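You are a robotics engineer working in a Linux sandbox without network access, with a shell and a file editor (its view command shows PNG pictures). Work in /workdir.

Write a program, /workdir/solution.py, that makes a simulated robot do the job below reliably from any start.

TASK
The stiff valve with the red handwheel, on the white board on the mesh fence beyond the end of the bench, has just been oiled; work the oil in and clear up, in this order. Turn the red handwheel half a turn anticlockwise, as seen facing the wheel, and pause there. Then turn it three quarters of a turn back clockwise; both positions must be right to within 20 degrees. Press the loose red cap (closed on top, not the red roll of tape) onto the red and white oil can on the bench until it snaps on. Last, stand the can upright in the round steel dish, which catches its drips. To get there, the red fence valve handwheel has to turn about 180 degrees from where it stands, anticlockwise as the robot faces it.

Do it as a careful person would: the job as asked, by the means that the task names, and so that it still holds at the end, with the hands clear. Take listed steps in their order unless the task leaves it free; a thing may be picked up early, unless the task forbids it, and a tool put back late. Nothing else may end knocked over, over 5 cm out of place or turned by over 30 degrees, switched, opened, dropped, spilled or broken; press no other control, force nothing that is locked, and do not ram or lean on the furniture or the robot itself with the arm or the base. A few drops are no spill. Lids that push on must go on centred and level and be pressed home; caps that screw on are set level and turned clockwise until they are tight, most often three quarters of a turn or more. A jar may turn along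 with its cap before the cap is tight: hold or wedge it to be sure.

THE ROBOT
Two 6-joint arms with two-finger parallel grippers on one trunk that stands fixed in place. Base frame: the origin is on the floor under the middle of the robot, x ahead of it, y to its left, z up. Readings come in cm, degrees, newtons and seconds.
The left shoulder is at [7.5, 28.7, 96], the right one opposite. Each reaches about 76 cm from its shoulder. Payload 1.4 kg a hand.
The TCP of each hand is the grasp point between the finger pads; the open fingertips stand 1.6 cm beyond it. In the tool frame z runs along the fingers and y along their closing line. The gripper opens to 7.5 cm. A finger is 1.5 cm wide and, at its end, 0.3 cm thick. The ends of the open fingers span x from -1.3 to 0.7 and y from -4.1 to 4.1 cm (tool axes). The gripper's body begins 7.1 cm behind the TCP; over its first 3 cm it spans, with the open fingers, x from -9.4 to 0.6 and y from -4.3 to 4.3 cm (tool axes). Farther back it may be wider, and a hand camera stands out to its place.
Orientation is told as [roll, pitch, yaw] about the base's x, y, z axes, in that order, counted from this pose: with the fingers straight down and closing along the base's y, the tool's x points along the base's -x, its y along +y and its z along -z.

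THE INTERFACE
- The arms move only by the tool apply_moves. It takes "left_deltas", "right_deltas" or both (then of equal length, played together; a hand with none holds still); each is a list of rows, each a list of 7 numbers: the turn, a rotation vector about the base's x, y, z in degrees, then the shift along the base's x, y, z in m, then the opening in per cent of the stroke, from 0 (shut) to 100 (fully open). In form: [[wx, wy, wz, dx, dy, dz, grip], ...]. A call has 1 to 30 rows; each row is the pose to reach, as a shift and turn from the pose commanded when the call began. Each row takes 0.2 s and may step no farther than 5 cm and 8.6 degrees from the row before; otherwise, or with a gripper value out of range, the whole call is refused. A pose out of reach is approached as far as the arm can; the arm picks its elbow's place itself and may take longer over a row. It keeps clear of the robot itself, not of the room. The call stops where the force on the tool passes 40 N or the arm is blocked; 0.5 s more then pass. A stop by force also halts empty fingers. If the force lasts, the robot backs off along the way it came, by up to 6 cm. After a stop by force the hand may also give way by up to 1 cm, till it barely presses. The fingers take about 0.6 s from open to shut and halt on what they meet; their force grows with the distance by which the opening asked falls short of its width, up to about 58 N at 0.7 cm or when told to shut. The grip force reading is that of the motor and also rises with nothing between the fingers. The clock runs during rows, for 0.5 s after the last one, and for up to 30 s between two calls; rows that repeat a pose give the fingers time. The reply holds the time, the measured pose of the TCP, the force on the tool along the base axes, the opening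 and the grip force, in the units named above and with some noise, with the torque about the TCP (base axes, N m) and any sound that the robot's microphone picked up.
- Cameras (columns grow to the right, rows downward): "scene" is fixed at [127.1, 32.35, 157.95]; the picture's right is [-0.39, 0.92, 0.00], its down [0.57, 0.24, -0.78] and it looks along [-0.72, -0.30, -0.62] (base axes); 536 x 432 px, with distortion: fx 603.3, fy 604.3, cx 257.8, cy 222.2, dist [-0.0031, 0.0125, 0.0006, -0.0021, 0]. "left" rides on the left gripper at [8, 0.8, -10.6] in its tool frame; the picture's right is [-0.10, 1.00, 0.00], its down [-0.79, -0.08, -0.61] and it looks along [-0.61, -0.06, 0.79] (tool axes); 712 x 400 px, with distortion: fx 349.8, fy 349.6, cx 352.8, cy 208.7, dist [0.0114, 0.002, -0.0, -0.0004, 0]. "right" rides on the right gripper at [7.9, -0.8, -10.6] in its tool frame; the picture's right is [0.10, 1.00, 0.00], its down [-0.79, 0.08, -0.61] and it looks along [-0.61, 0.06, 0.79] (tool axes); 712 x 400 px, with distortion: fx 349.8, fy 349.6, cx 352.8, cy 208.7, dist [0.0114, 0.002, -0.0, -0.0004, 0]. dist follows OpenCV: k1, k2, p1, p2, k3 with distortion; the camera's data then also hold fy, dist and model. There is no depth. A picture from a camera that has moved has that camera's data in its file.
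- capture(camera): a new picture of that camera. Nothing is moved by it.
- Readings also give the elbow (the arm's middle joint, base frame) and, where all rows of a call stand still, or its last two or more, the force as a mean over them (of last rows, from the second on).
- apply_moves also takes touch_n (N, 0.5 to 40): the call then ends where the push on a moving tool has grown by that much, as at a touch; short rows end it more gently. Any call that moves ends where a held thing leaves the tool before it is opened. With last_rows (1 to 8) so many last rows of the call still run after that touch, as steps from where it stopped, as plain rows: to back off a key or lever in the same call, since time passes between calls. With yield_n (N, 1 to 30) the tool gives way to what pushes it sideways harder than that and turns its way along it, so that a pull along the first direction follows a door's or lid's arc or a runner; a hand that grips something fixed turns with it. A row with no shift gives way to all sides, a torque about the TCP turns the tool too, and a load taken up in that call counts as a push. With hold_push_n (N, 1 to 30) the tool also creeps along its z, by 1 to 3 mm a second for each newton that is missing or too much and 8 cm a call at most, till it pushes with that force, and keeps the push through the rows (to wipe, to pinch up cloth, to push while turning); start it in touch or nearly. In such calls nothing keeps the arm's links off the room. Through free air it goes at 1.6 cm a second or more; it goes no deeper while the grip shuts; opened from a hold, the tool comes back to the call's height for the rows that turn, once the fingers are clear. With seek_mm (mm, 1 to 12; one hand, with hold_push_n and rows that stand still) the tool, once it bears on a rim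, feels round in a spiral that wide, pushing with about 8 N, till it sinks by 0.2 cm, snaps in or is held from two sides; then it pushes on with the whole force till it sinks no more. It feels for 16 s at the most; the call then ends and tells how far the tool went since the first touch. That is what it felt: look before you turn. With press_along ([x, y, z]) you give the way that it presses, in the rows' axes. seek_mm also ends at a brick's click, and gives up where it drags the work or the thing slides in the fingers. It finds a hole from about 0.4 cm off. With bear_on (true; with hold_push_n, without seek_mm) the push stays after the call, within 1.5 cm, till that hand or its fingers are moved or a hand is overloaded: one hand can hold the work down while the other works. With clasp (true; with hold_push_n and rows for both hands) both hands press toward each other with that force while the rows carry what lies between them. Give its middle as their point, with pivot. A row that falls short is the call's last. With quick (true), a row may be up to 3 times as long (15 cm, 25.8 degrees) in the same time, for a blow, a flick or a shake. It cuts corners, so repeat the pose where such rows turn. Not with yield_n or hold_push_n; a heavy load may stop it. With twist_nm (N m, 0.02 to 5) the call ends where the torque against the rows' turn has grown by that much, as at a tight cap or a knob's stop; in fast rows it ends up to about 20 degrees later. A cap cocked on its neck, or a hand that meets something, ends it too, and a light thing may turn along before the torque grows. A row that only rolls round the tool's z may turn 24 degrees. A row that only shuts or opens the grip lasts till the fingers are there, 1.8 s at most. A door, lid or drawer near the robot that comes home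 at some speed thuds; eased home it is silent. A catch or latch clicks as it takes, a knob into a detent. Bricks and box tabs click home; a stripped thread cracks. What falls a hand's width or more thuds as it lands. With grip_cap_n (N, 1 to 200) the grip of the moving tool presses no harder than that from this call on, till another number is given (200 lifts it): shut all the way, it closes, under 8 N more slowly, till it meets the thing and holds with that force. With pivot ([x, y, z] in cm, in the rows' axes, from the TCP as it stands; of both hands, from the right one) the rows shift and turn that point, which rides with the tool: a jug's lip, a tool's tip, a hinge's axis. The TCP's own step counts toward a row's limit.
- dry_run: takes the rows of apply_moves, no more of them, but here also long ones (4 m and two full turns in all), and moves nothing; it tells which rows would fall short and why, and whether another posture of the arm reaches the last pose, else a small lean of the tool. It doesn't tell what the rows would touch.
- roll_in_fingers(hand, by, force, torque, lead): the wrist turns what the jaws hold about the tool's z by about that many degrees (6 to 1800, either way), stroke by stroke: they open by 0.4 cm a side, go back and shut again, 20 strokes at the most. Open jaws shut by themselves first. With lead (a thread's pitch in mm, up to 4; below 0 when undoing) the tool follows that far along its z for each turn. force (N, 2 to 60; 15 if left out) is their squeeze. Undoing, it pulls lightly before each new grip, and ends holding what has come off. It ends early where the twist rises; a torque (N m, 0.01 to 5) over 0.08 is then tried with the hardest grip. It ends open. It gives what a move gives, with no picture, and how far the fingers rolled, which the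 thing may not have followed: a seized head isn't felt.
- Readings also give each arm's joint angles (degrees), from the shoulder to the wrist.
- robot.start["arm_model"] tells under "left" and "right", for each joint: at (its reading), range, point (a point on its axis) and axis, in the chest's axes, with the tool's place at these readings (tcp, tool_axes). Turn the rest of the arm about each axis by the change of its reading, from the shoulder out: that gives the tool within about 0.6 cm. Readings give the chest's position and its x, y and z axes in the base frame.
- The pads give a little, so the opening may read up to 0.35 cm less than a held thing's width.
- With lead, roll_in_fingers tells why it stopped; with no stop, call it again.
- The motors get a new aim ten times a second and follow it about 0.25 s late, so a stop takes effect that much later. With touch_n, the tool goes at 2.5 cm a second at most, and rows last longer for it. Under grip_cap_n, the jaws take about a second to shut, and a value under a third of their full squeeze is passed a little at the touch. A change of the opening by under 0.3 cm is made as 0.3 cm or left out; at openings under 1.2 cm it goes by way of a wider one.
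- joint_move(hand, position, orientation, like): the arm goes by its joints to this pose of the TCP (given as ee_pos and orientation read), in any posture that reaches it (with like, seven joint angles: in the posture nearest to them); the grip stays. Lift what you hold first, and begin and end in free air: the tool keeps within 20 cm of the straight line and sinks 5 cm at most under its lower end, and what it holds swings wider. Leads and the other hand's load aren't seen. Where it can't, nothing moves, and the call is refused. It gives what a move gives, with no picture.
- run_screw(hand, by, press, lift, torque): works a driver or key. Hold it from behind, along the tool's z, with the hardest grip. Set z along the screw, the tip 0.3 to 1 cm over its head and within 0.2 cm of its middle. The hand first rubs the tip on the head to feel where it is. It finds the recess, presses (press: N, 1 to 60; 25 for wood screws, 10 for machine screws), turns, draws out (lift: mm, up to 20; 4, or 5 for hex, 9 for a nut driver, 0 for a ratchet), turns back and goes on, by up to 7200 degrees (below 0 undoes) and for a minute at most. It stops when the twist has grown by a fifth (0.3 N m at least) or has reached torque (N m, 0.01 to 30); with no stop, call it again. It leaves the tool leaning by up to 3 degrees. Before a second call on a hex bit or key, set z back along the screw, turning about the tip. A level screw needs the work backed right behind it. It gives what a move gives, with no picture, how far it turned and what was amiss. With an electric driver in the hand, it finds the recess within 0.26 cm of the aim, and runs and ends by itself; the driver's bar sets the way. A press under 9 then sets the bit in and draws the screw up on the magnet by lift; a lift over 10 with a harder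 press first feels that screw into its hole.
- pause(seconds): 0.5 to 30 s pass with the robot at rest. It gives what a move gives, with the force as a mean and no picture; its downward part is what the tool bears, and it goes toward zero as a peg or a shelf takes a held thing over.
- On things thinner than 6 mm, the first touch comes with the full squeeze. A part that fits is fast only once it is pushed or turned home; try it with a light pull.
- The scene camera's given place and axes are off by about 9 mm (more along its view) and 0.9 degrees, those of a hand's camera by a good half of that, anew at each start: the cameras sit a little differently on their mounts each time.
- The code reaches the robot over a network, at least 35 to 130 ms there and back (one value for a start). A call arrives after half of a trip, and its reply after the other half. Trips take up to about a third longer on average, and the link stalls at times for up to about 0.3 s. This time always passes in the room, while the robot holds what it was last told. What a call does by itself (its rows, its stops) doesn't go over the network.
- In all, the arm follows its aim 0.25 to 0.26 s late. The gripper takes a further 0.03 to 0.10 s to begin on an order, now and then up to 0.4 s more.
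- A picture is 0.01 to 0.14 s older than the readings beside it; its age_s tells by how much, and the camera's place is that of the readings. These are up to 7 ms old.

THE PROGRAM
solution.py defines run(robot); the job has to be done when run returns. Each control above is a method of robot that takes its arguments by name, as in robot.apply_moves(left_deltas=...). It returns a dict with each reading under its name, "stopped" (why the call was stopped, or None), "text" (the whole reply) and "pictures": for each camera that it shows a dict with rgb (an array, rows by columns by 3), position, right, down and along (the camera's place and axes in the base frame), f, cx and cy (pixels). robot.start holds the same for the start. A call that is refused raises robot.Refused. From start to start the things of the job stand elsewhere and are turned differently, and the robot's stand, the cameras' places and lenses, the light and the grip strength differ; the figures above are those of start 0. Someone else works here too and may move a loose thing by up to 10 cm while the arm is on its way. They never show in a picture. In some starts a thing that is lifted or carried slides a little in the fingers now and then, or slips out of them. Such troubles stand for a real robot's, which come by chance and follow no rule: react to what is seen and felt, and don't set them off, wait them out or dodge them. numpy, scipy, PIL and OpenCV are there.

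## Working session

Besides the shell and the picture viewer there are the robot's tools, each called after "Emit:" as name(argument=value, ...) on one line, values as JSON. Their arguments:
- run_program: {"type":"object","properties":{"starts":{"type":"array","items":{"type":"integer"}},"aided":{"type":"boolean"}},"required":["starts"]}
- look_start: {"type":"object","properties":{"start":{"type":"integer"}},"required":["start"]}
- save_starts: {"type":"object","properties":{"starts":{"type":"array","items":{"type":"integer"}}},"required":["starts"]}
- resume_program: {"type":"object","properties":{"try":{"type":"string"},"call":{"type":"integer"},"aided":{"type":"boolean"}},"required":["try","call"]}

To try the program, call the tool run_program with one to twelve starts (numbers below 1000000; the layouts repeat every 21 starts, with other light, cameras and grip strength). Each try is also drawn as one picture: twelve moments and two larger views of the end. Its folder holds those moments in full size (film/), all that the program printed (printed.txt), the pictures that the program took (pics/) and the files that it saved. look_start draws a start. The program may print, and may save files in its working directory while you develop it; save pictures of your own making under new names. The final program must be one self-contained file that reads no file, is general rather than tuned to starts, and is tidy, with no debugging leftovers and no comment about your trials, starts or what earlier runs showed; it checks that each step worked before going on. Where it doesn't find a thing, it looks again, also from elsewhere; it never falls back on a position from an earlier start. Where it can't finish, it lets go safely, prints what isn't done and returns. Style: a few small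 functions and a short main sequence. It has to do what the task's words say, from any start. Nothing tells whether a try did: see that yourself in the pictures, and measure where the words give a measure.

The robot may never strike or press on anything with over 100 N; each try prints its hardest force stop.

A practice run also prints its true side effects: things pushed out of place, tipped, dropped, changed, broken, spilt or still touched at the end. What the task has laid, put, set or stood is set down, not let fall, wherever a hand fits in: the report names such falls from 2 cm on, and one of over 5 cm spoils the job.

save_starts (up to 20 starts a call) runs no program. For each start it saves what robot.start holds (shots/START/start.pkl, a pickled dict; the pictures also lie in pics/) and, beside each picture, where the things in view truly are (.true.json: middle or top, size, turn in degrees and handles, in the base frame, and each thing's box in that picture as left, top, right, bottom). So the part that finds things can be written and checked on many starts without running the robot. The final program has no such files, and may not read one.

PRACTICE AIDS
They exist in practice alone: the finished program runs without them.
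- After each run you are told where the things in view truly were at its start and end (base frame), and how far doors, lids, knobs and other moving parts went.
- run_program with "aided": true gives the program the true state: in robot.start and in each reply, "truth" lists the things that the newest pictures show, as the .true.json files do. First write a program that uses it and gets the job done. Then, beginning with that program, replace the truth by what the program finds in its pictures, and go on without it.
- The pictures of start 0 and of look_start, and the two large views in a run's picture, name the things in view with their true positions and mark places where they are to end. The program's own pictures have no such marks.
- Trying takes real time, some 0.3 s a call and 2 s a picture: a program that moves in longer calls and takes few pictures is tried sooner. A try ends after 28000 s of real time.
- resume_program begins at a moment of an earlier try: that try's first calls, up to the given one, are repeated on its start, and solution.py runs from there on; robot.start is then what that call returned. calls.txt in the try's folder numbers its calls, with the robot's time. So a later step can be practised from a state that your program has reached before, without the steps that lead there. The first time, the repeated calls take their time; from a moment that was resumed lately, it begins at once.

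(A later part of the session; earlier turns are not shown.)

View /workdir/tmp/all_scene0.png

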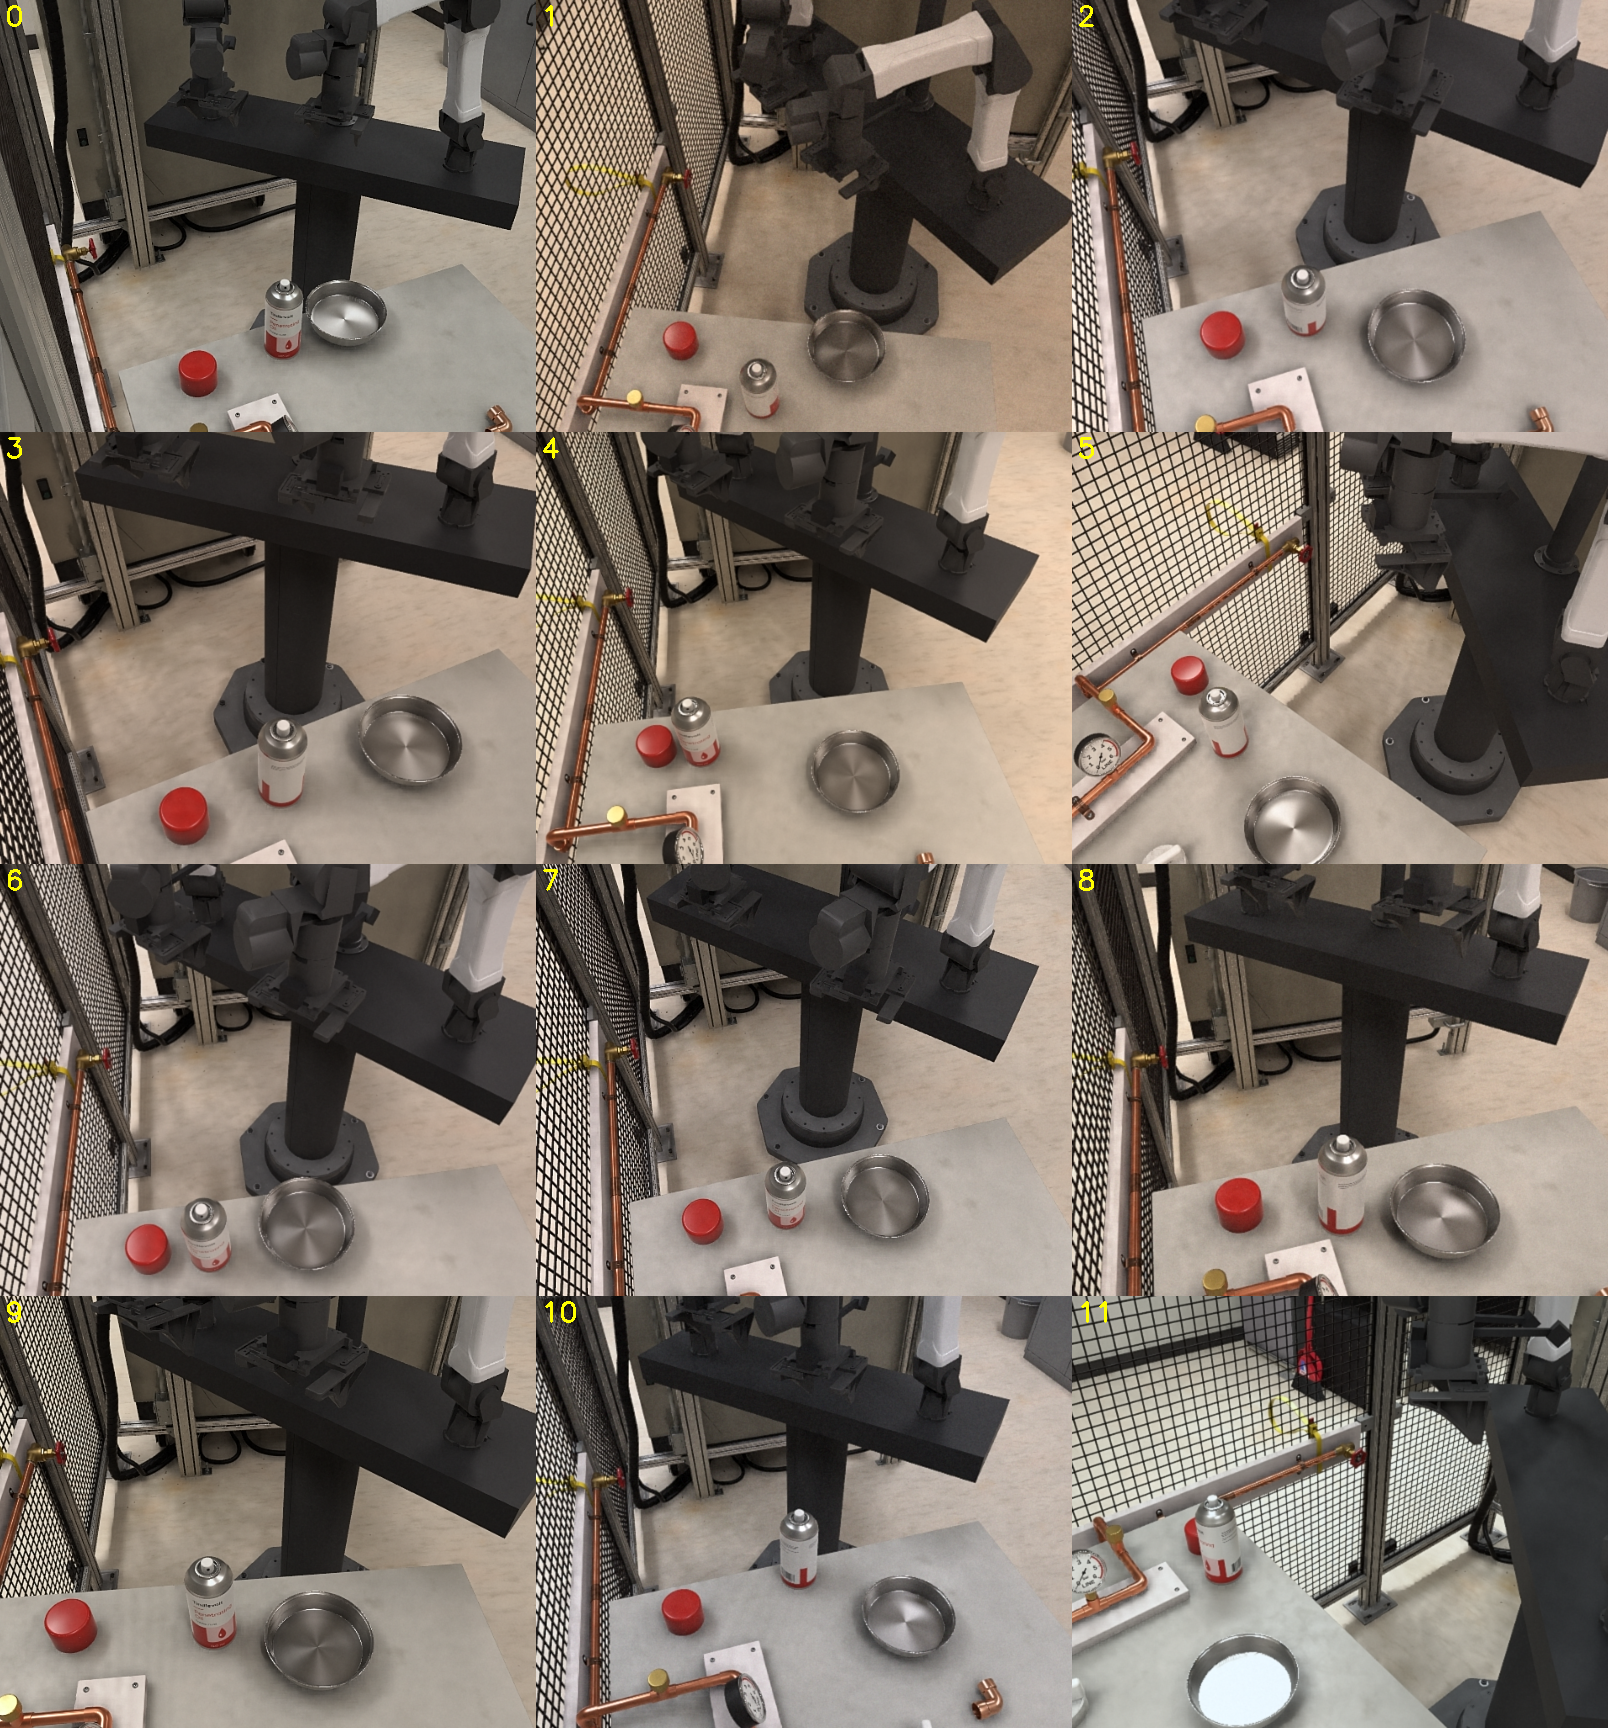

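View /workdir/tmp/all_scene1.png

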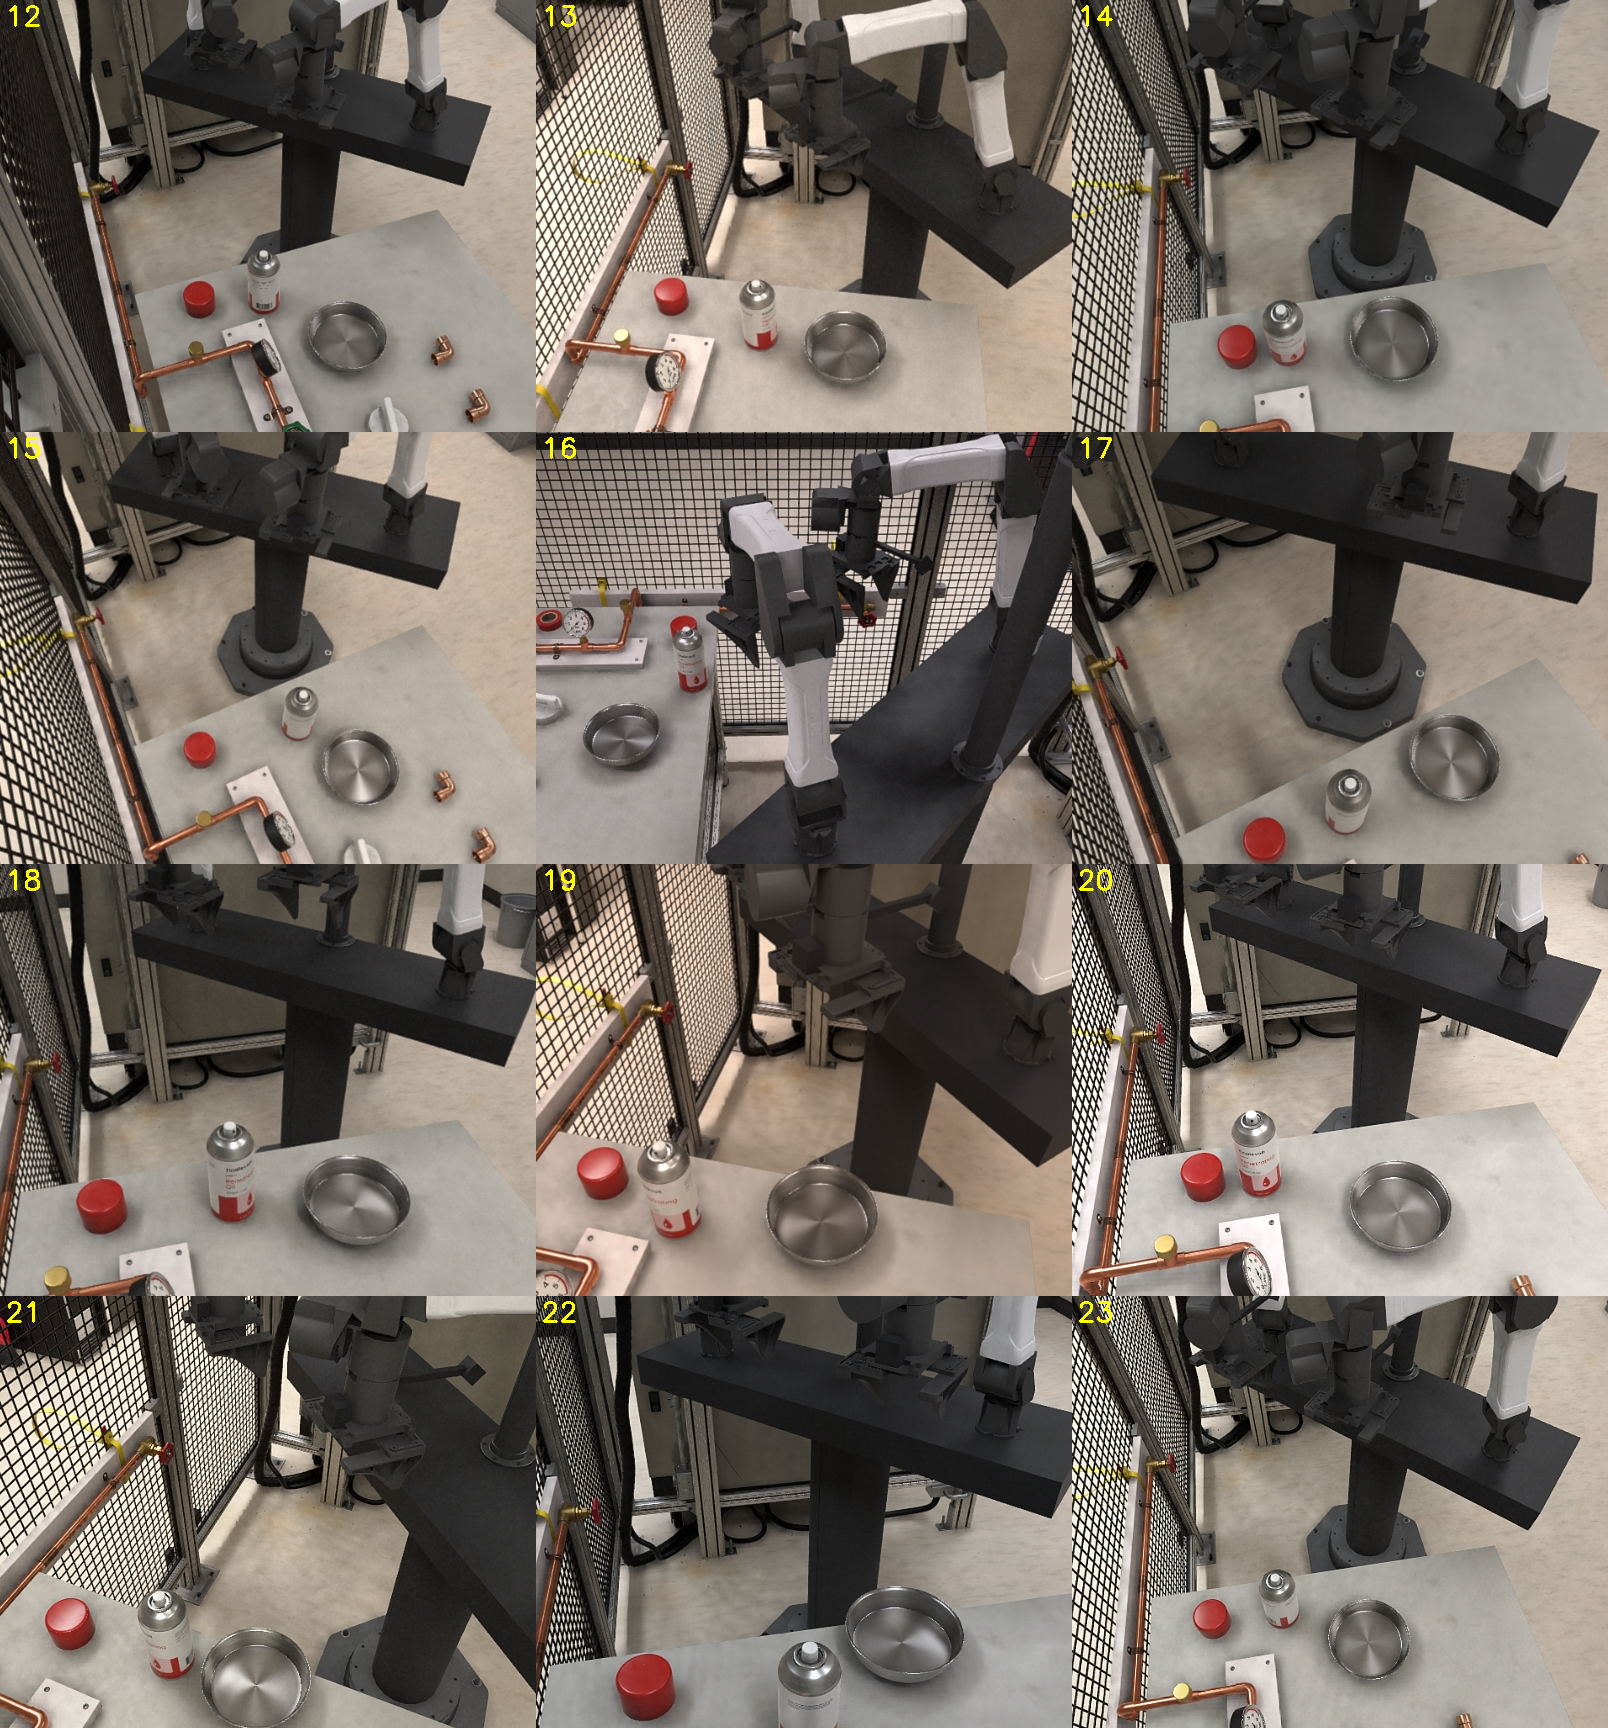

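View /workdir/tmp/all_right0.png

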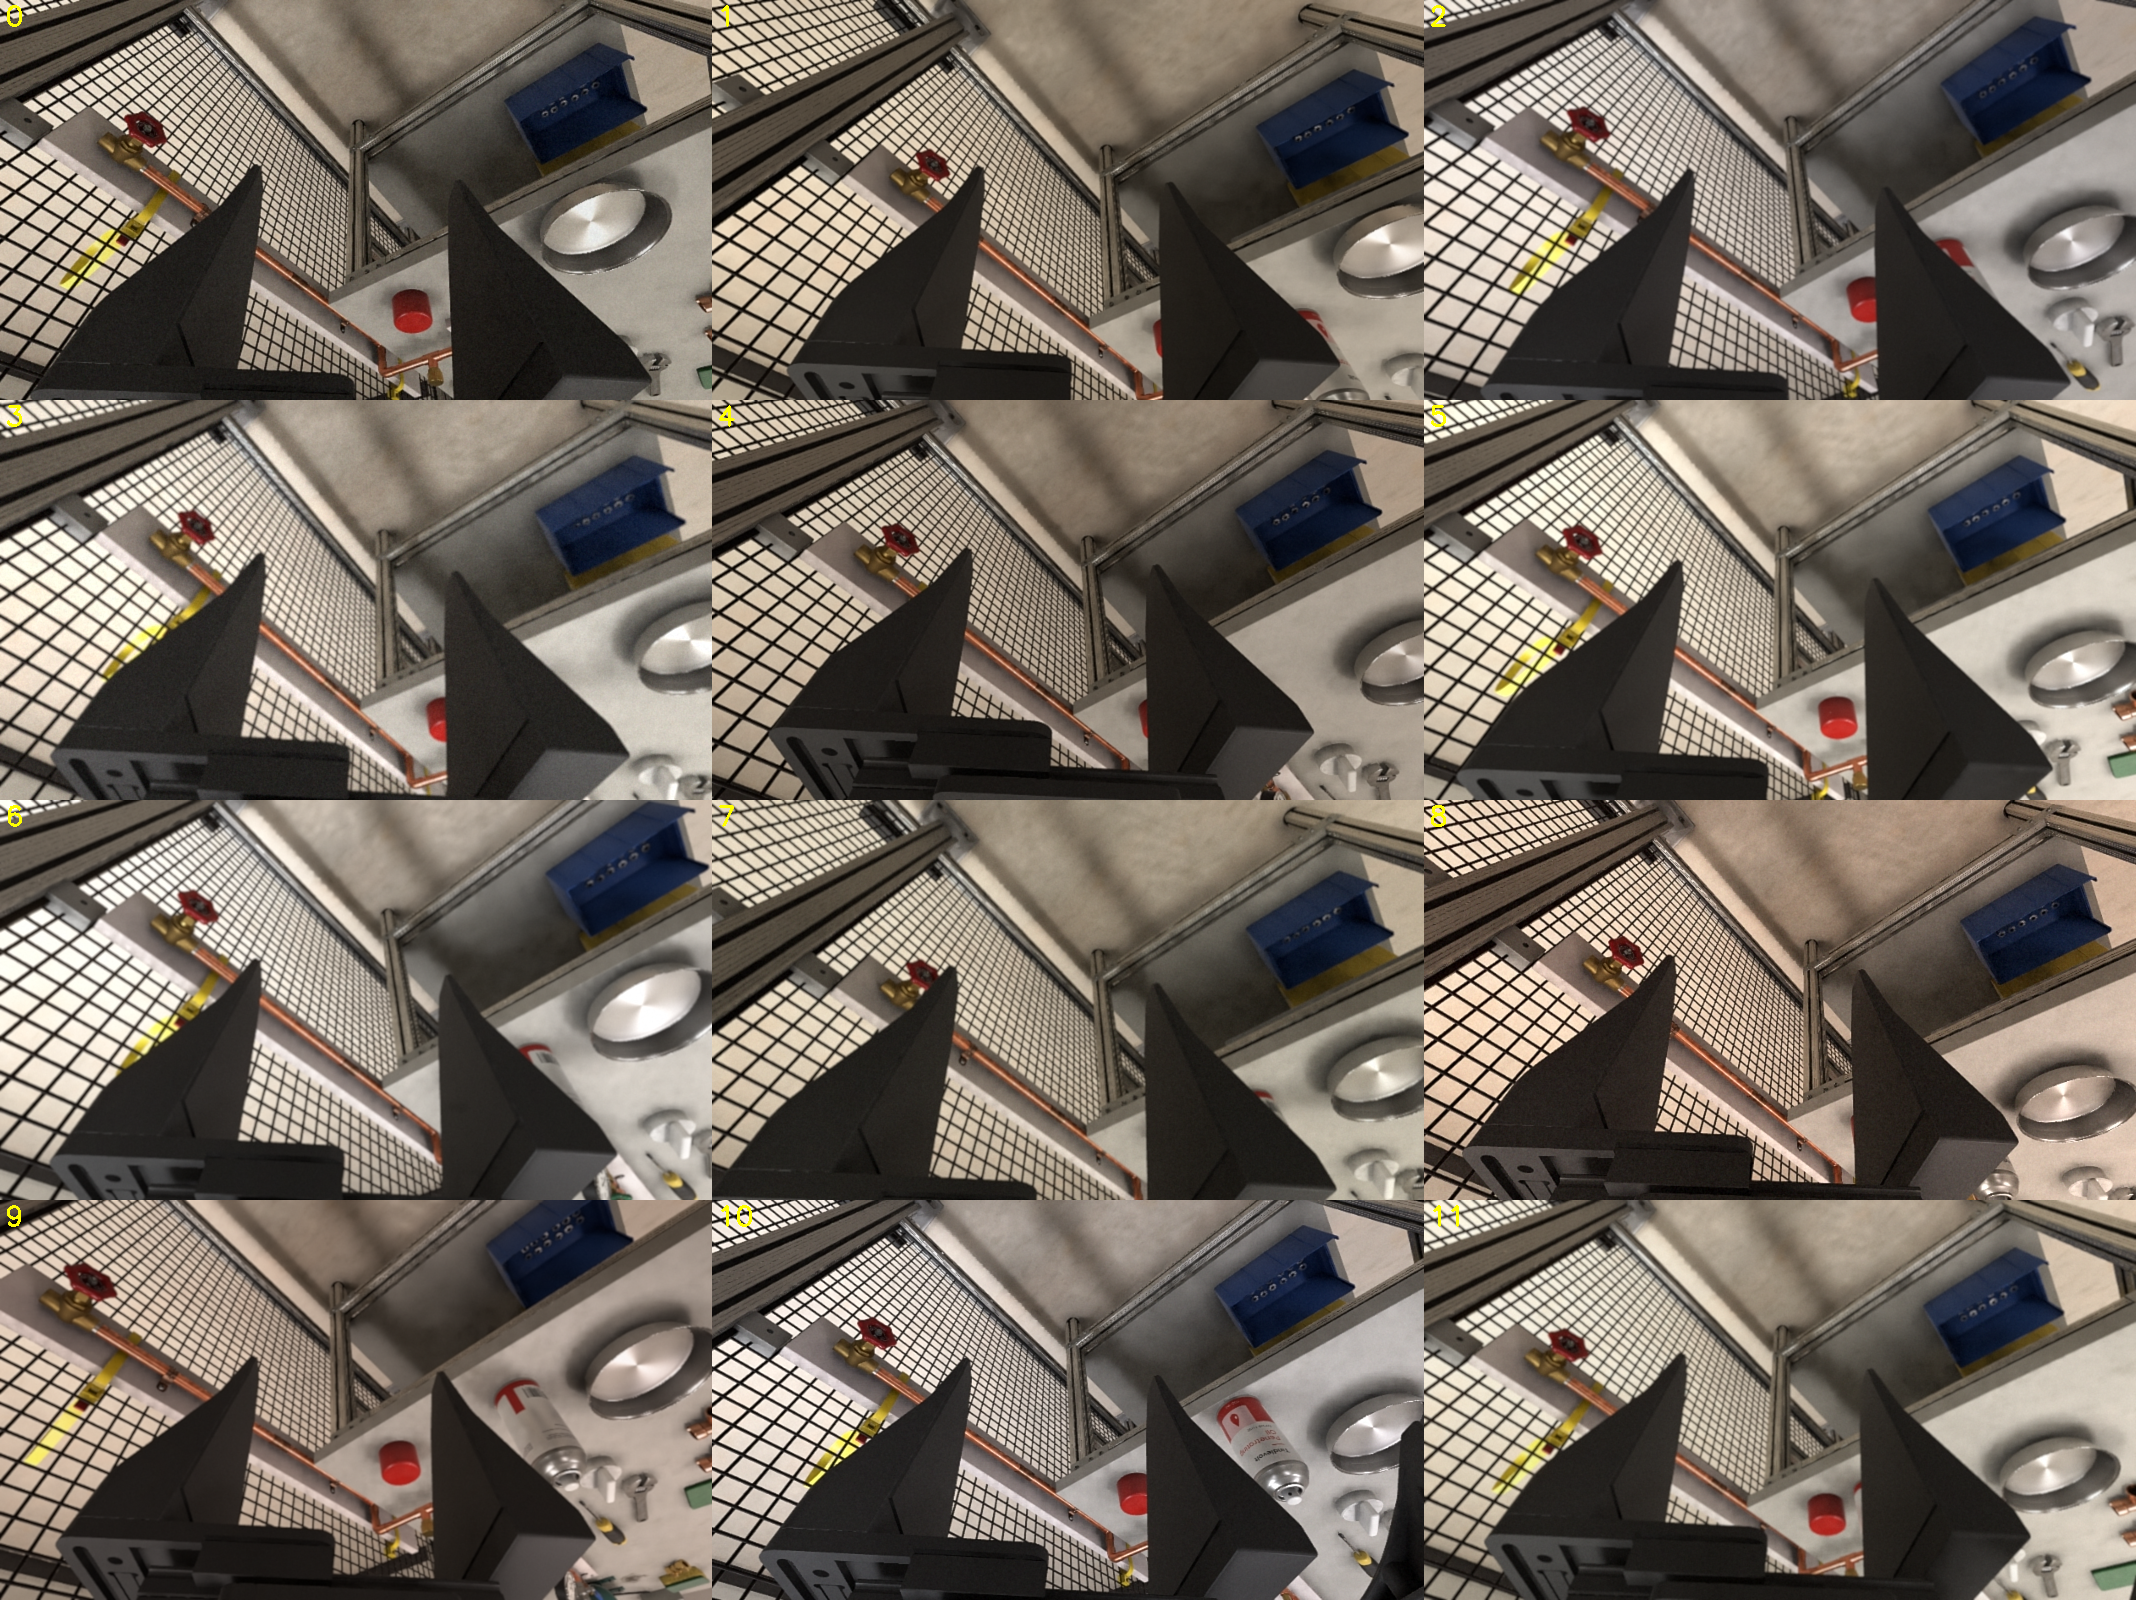

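View /workdir/tmp/all_left0.png

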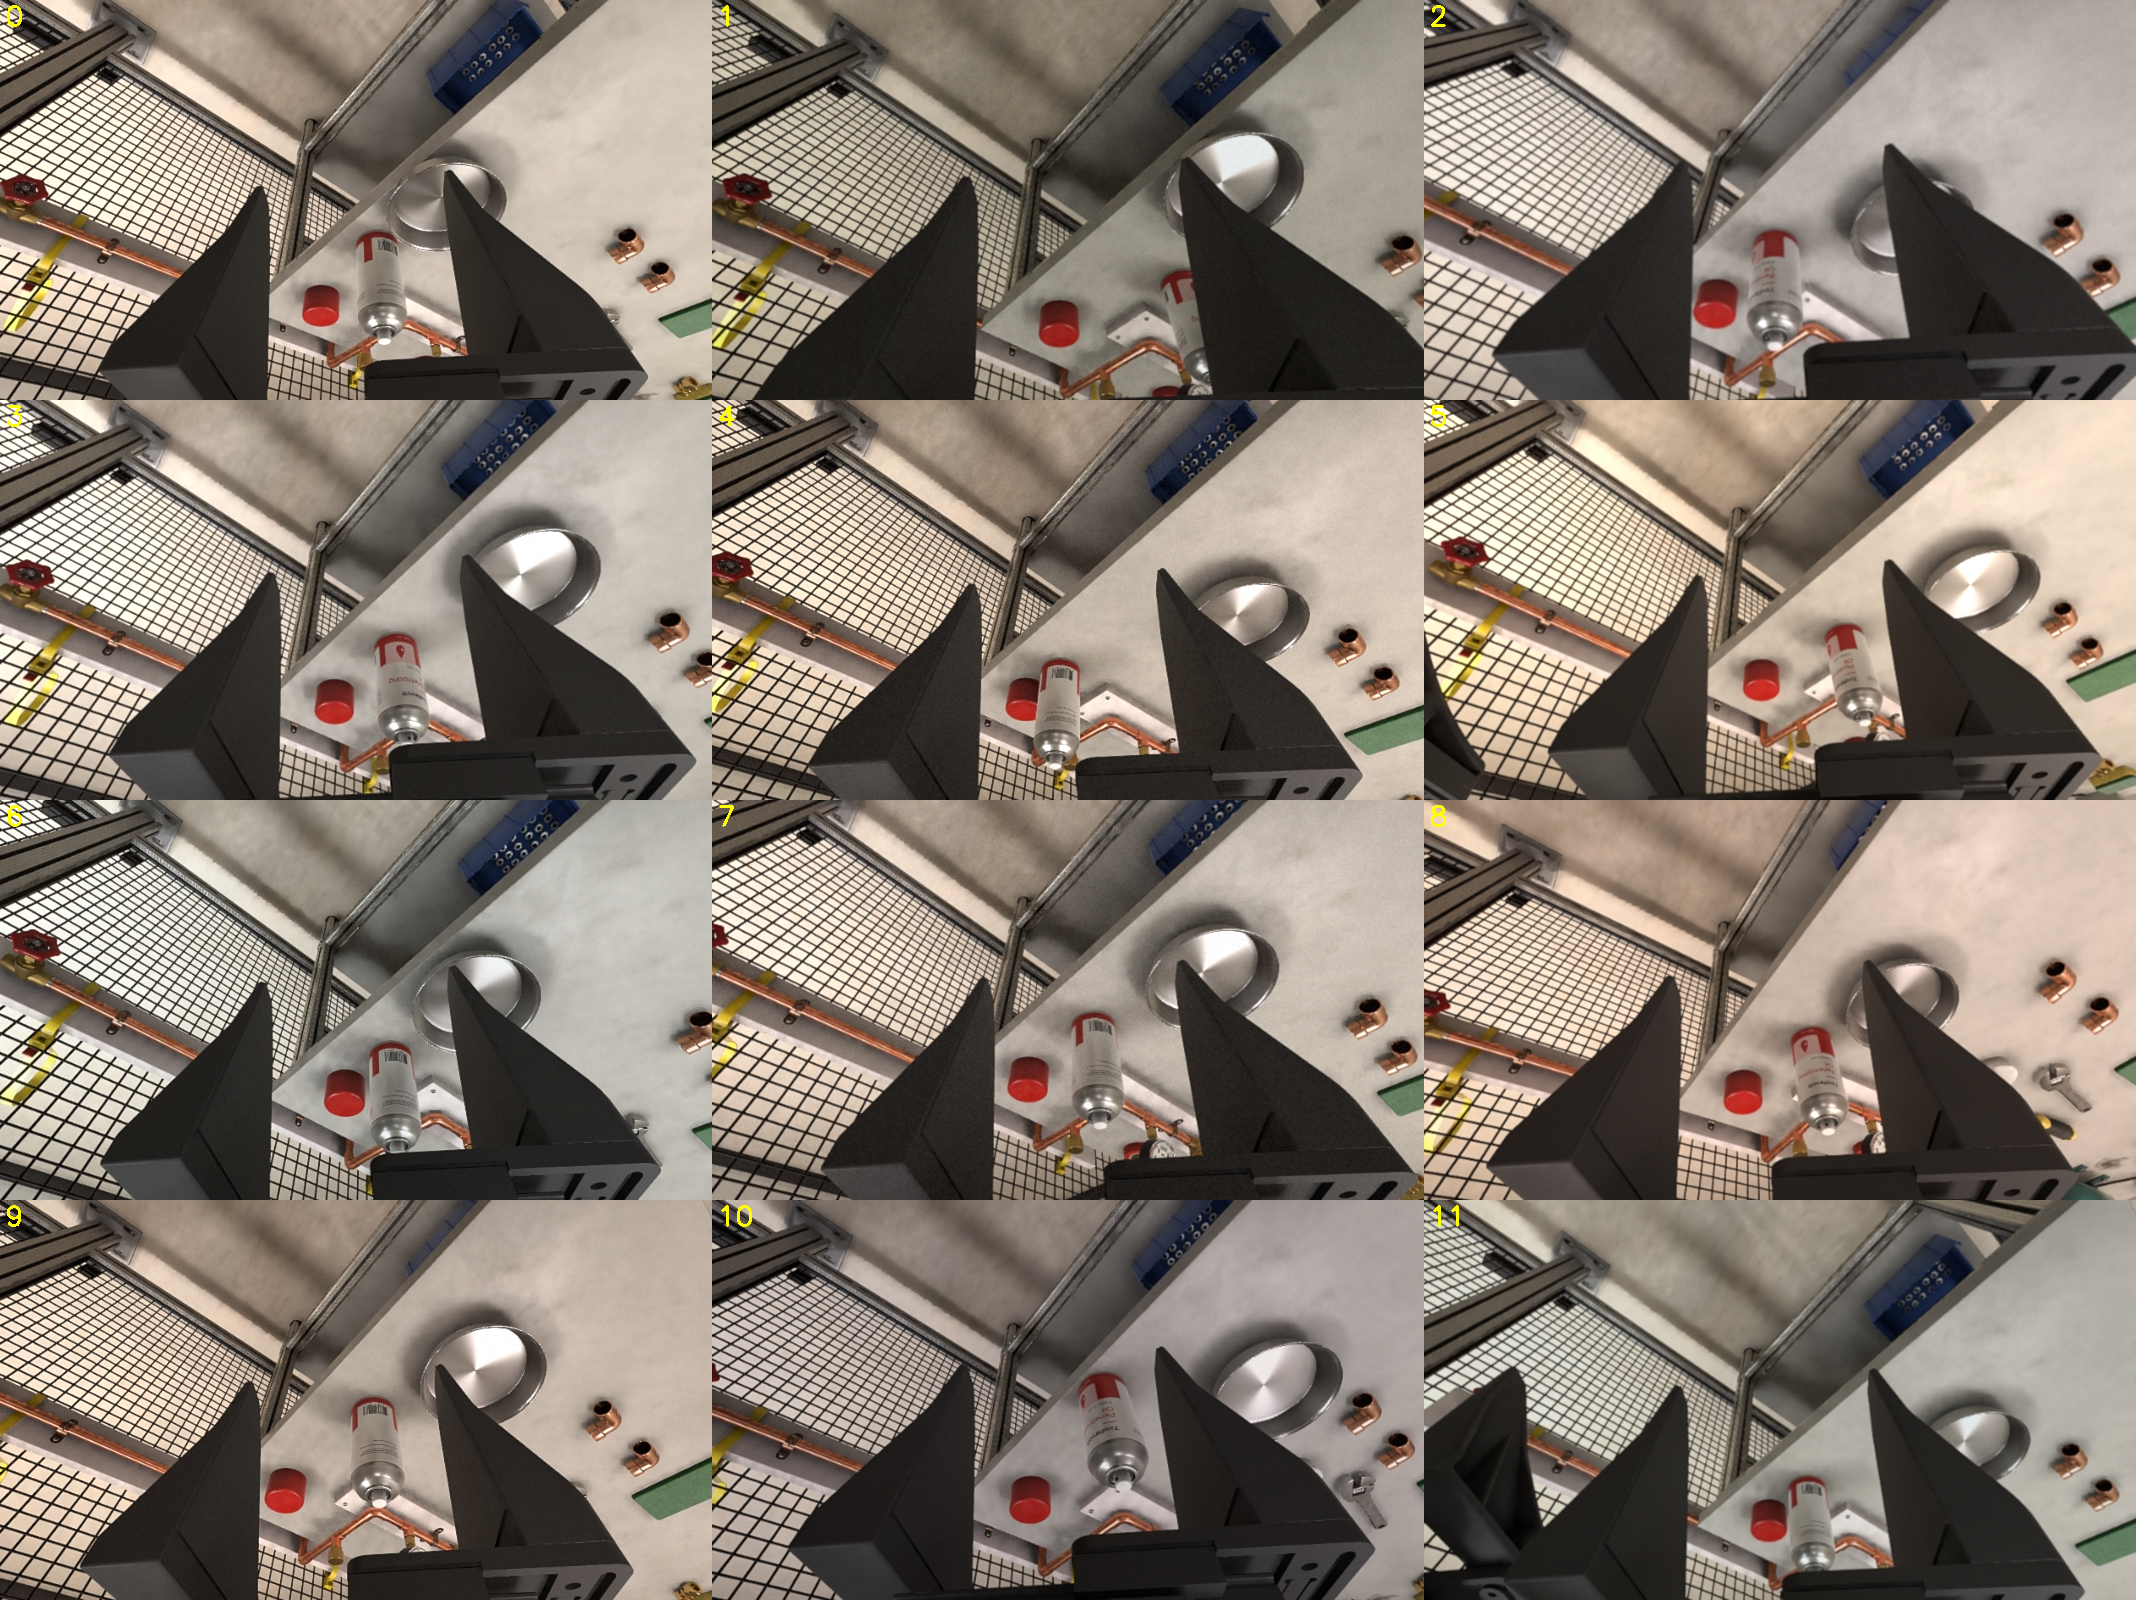

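```bash
cd /workdir; cat > tmp/kin.py <<'E'
import numpy as np, pickle
from scipy.spatial.transform import Rotation as Rot
from scipy.optimize import least_squares
R0=np.diag([-1.,1,-1])
class Arm:
    def __init__(s,st,h):
        m=st['arm_model'][h]; s.m=m
        s.at=np.array(m['at']); s.rng=np.array(m['range']); s.pt=np.array(m['point']); s.ax=np.array(m['axis'])
        s.tcp=np.array(m['tcp']); s.R=np.array(m['tool_axes']).T; s.ch=np.array(st['chest position'])
        s.idx=[0,1,3,4,5,6]
    def fk(s,q,pts=False):
        R=np.eye(3);t=np.zeros(3);P=[]
        for i in s.idx:
            P.append(R@s.pt[i]+t+s.ch)
            r=Rot.from_rotvec(s.ax[i]/np.linalg.norm(s.ax[i])*np.radians(q[i]-s.at[i])).as_matrix()
            t=t+R@(s.pt[i]-r@s.pt[i]);R=R@r
        if pts: return np.array(P)
        return R@s.tcp+t+s.ch,R@s.R
    def ik(s,p,R,q0=None):
        q=np.array(s.at if q0 is None else q0,float)
        def f(x):
            q[s.idx]=x;pp,RR=s.fk(q)
            return np.r_[pp-p,20*Rot.from_matrix(RR@R.T).as_rotvec()]
        lo,hi=s.rng[s.idx].T
        r=least_squares(f,np.clip(q[s.idx],lo+.01,hi-.01),bounds=(lo,hi),max_nfev=60)
        q[s.idx]=r.x
        return q.copy(),np.linalg.norm(r.fun)
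def frame(z,x):
    z=np.array(z,float);z/=np.linalg.norm(z);x=np.array(x,float);x=x-z*(x@z);x/=np.linalg.norm(x)
    return np.c_[x,np.cross(z,x),z]
def rz(a): return Rot.from_euler('z',a,degrees=True).as_matrix()
if __name__=='__main__':
    st=pickle.load(open('shots/0/start.pkl','rb'))
    A=Arm(st,'right')
    np.set_printoptions(precision=0,suppress=True,linewidth=150)
    for w in [(44.5,-41.9),(44.5,-27.8),(40.9,-38.4),(40.9,-31.3),(48,-38.4)]:
        print(w)
        for roll in range(-180,181,30):
            R=frame([1,-1,0],[0,0,-1])@rz(roll)
            best=min((A.ik(np.array([*w,68.4]),R,q0) for q0 in ([0,60,0,60,-60,90,0],[0,80,0,100,0,90,0],[0,90,0,70,-70,45,60],[0,90,0,70,-70,135,-60])),key=lambda r:r[1])
            print('  ',roll,best[0],'%.2f'%best[1],A.fk(best[0],True)[2:4].ravel())
E
python3 tmp/kin.py
```

```text
(44.5, -41.9)
   -180 [  15.   83.    0.  111.  -45.  165. -118.] 10.14 [ 33. -23.  99.  33. -23.  74.]
   -150 [  10.   88.    0.  116.  -86.  150. -118.] 6.51 [ 34. -25.  97.  30. -26.  72.]
   -120 [   8.   87.    0.  112.  -88.  149. -102.] 4.84 [ 34. -26.  97.  32. -26.  72.]
   -90 [  8.  83.   0. 115. -88. 148. -73.] 4.57 [ 34. -26.  99.  32. -26.  74.]
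   -60 [  6.  78.   0. 120. -88. 146. -44.] 4.63 [ 34. -27. 102.  32. -27.  76.]
   -30 [  4.  73.   0. 125. -88. 145. -15.] 5.00 [ 33. -28. 104.  31. -28.  78.]
   0 [  2.  70.   0. 129. -88. 143.  16.] 5.63 [ 33. -29. 105.  30. -29.  80.]
   30 [  0.  70.   0. 132. -88. 142.  47.] 6.42 [ 33. -30. 105.  29. -30.  80.]
   60 [  0.  73.   0. 132. -88. 143.  79.] 7.17 [ 33. -30. 104.  28. -30.  79.]
   90 [  2.  78.   0. 129. -88. 147. 113.] 7.56 [ 34. -29. 102.  28. -29.  77.]
   120 [ -6.  77.   0. 126. -88. 133. 118.] 10.72 [ 34. -33. 102.  29. -32.  77.]
   150 [  17.   87.    0.  100.   -5.  178. -118.] 11.45 [ 33. -22.  98.  36. -21.  73.]
   180 [  15.   83.    0.  111.  -45.  165. -118.] 10.14 [ 33. -23.  99.  33. -23.  74.]
(44.5, -27.8)
   -180 [  33.   87.    0.  105.  -40.  174. -118.] 4.28 [ 30. -15.  97.  31. -14.  72.]
   -150 [  31.   91.    0.  106.  -76.  168. -118.] 2.71 [ 30. -15.  95.  29. -16.  70.]
   -120 [  30.   93.    0.  103.  -88.  166. -103.] 1.61 [ 31. -16.  95.  30. -16.  70.]
   -90 [ 30.  88.   0. 106. -88. 166. -74.] 1.52 [ 31. -16.  97.  30. -16.  72.]
   -60 [ 30.  83.   0. 112. -88. 166. -43.] 1.62 [ 31. -16.  99.  30. -16.  74.]
   -30 [ 29.  79.   0. 119. -88. 166. -12.] 1.91 [ 30. -17. 101.  29. -17.  76.]
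   0 [ 28.  76.   0. 124. -88. 165.  21.] 2.33 [ 30. -17. 102.  28. -18.  77.]
   30 [ 28.  76.   0. 128. -88. 166.  55.] 2.79 [ 31. -17. 102.  27. -19.  77.]
   60 [ 28.  80.   0. 128. -88. 167.  88.] 3.12 [ 31. -17. 101.  25. -20.  76.]
   90 [ 28.  84.   0. 124. -88. 167. 118.] 3.28 [ 31. -17.  99.  25. -20.  74.]
   120 [ 28.  91.   0. 105. -88. 174. 118.] 9.61 [ 31. -17.  96.  30. -17.  70.]
   150 [  33.   87.    0.  100.   -5.  178. -118.] 4.88 [ 30. -14.  98.  32. -13.  73.]
   180 [  33.   87.    0.  105.  -40.  174. -118.] 4.28 [ 30. -15.  97.  31. -14.  72.]
(40.9, -38.4)
   -180 [  23.   85.    0.  119.  -54.  169. -118.] 7.99 [ 32. -19.  98.  28. -21.  73.]
   -150 [  18.   90.    0.  120.  -88.  158. -118.] 5.32 [ 33. -21.  96.  27. -23.  72.]
   -120 [ 17.  87.   0. 119. -88. 157. -95.] 4.76 [ 33. -22.  97.  28. -23.  73.]
   -90 [ 16.  82.   0. 122. -88. 156. -66.] 4.59 [ 33. -22.  99.  29. -23.  75.]
   -60 [ 15.  77.   0. 126. -88. 155. -37.] 4.71 [ 33. -23. 102.  29. -24.  77.]
   -30 [ 14.  73.   0. 132. -88. 154.  -7.] 5.12 [ 32. -24. 104.  28. -25.  79.]
   0 [ 12.  71.   0. 136. -88. 154.  24.] 5.76 [ 32. -24. 105.  27. -25.  80.]
   30 [ 12.  71.   0. 138. -88. 155.  57.] 6.49 [ 32. -24. 104.  26. -26.  80.]
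   60 [ 13.  75.   0. 138. -88. 158.  91.] 7.02 [ 33. -24. 103.  25. -26.  79.]
   90 [ 13.  79.   0. 135. -88. 158. 118.] 7.40 [ 33. -24. 101.  25. -26.  77.]
   120 [  3.  75.   0. 132. -88. 143. 118.] 12.64 [ 34. -29. 103.  28. -29.  78.]
   150 [  24.   86.    0.  112.  -16.  178. -118.] 8.98 [ 32. -18.  98.  30. -19.  73.]
   180 [  23.   85.    0.  119.  -54.  169. -118.] 7.99 [ 32. -19.  98.  28. -21.  73.]
(40.9, -31.3)
   -180 [  32.   87.    0.  115.  -51.  173. -118.] 4.78 [ 30. -15.  97.  27. -17.  72.]
   -150 [  29.   92.    0.  115.  -87.  166. -118.] 3.09 [ 31. -16.  95.  26. -19.  71.]
   -120 [ 29.  90.   0. 114. -88. 166. -95.] 2.63 [ 31. -16.  96.  27. -19.  71.]
   -90 [ 28.  85.   0. 118. -88. 166. -66.] 2.54 [ 31. -17.  98.  27. -18.  73.]
   -60 [ 28.  80.   0. 123. -88. 165. -36.] 2.66 [ 31. -17. 100.  27. -19.  76.]
   -30 [ 27.  76.   0. 129. -88. 165.  -5.] 2.99 [ 31. -17. 102.  26. -20.  78.]
   0 [ 26.  74.   0. 133. -88. 165.  28.] 3.47 [ 31. -18. 103.  25. -21.  79.]
   30 [ 26.  76.   0. 136. -88. 167.  62.] 3.94 [ 31. -18. 103.  24. -21.  79.]
   60 [ 27.  80.   0. 136. -88. 168.  96.] 4.24 [ 31. -17. 101.  23. -21.  77.]
   90 [ 26.  83.   0. 131. -88. 168. 118.] 5.12 [ 31. -18.  99.  24. -21.  76.]
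   120 [ 24.  87.   0. 116. -88. 172. 118.] 12.12 [ 32. -18.  98.  28. -20.  73.]
   150 [  32.   86.    0.  111.  -15.  178. -118.] 5.41 [ 30. -15.  98.  29. -16.  73.]
   180 [  32.   87.    0.  115.  -51.  173. -118.] 4.78 [ 30. -15.  97.  27. -17.  72.]
(48, -38.4)
   -180 [  18.   84.    0.  102.  -37.  167. -118.] 9.12 [ 33. -21.  99.  36. -20.  74.]
   -150 [  14.   87.    0.  107.  -77.  154. -118.] 5.78 [ 34. -23.  97.  33. -23.  72.]
   -120 [  12.   91.    0.  103.  -88.  150. -106.] 3.24 [ 34. -24.  96.  34. -24.  70.]
   -90 [ 12.  86.   0. 106. -88. 150. -78.] 3.02 [ 34. -24.  98.  34. -24.  72.]
   -60 [ 11.  81.   0. 111. -88. 149. -48.] 3.11 [ 34. -25. 100.  34. -25.  75.]
   -30 [  9.  77.   0. 117. -88. 148. -17.] 3.49 [ 33. -25. 102.  33. -25.  77.]
   0 [  7.  74.   0. 122. -88. 146.  14.] 4.11 [ 33. -26. 103.  32. -27.  78.]
   30 [  6.  73.   0. 125. -88. 146.  45.] 4.85 [ 33. -27. 104.  31. -27.  78.]
   60 [  5.  76.   0. 125. -88. 147.  78.] 5.52 [ 33. -27. 103.  30. -28.  78.]
   90 [  6.  80.   0. 123. -88. 148. 110.] 5.87 [ 34. -27. 100.  30. -27.  76.]
   120 [  4.  83.   0. 115. -88. 145. 118.] 9.14 [ 34. -28.  99.  32. -28.  74.]
   150 [  19.   88.    0.   91.    3.  178. -118.] 10.34 [ 33. -21.  97.  39. -19.  73.]
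   180 [  18.   84.    0.  102.  -37.  167. -118.] 9.12 [ 33. -21.  99.  36. -20.  74.]
```

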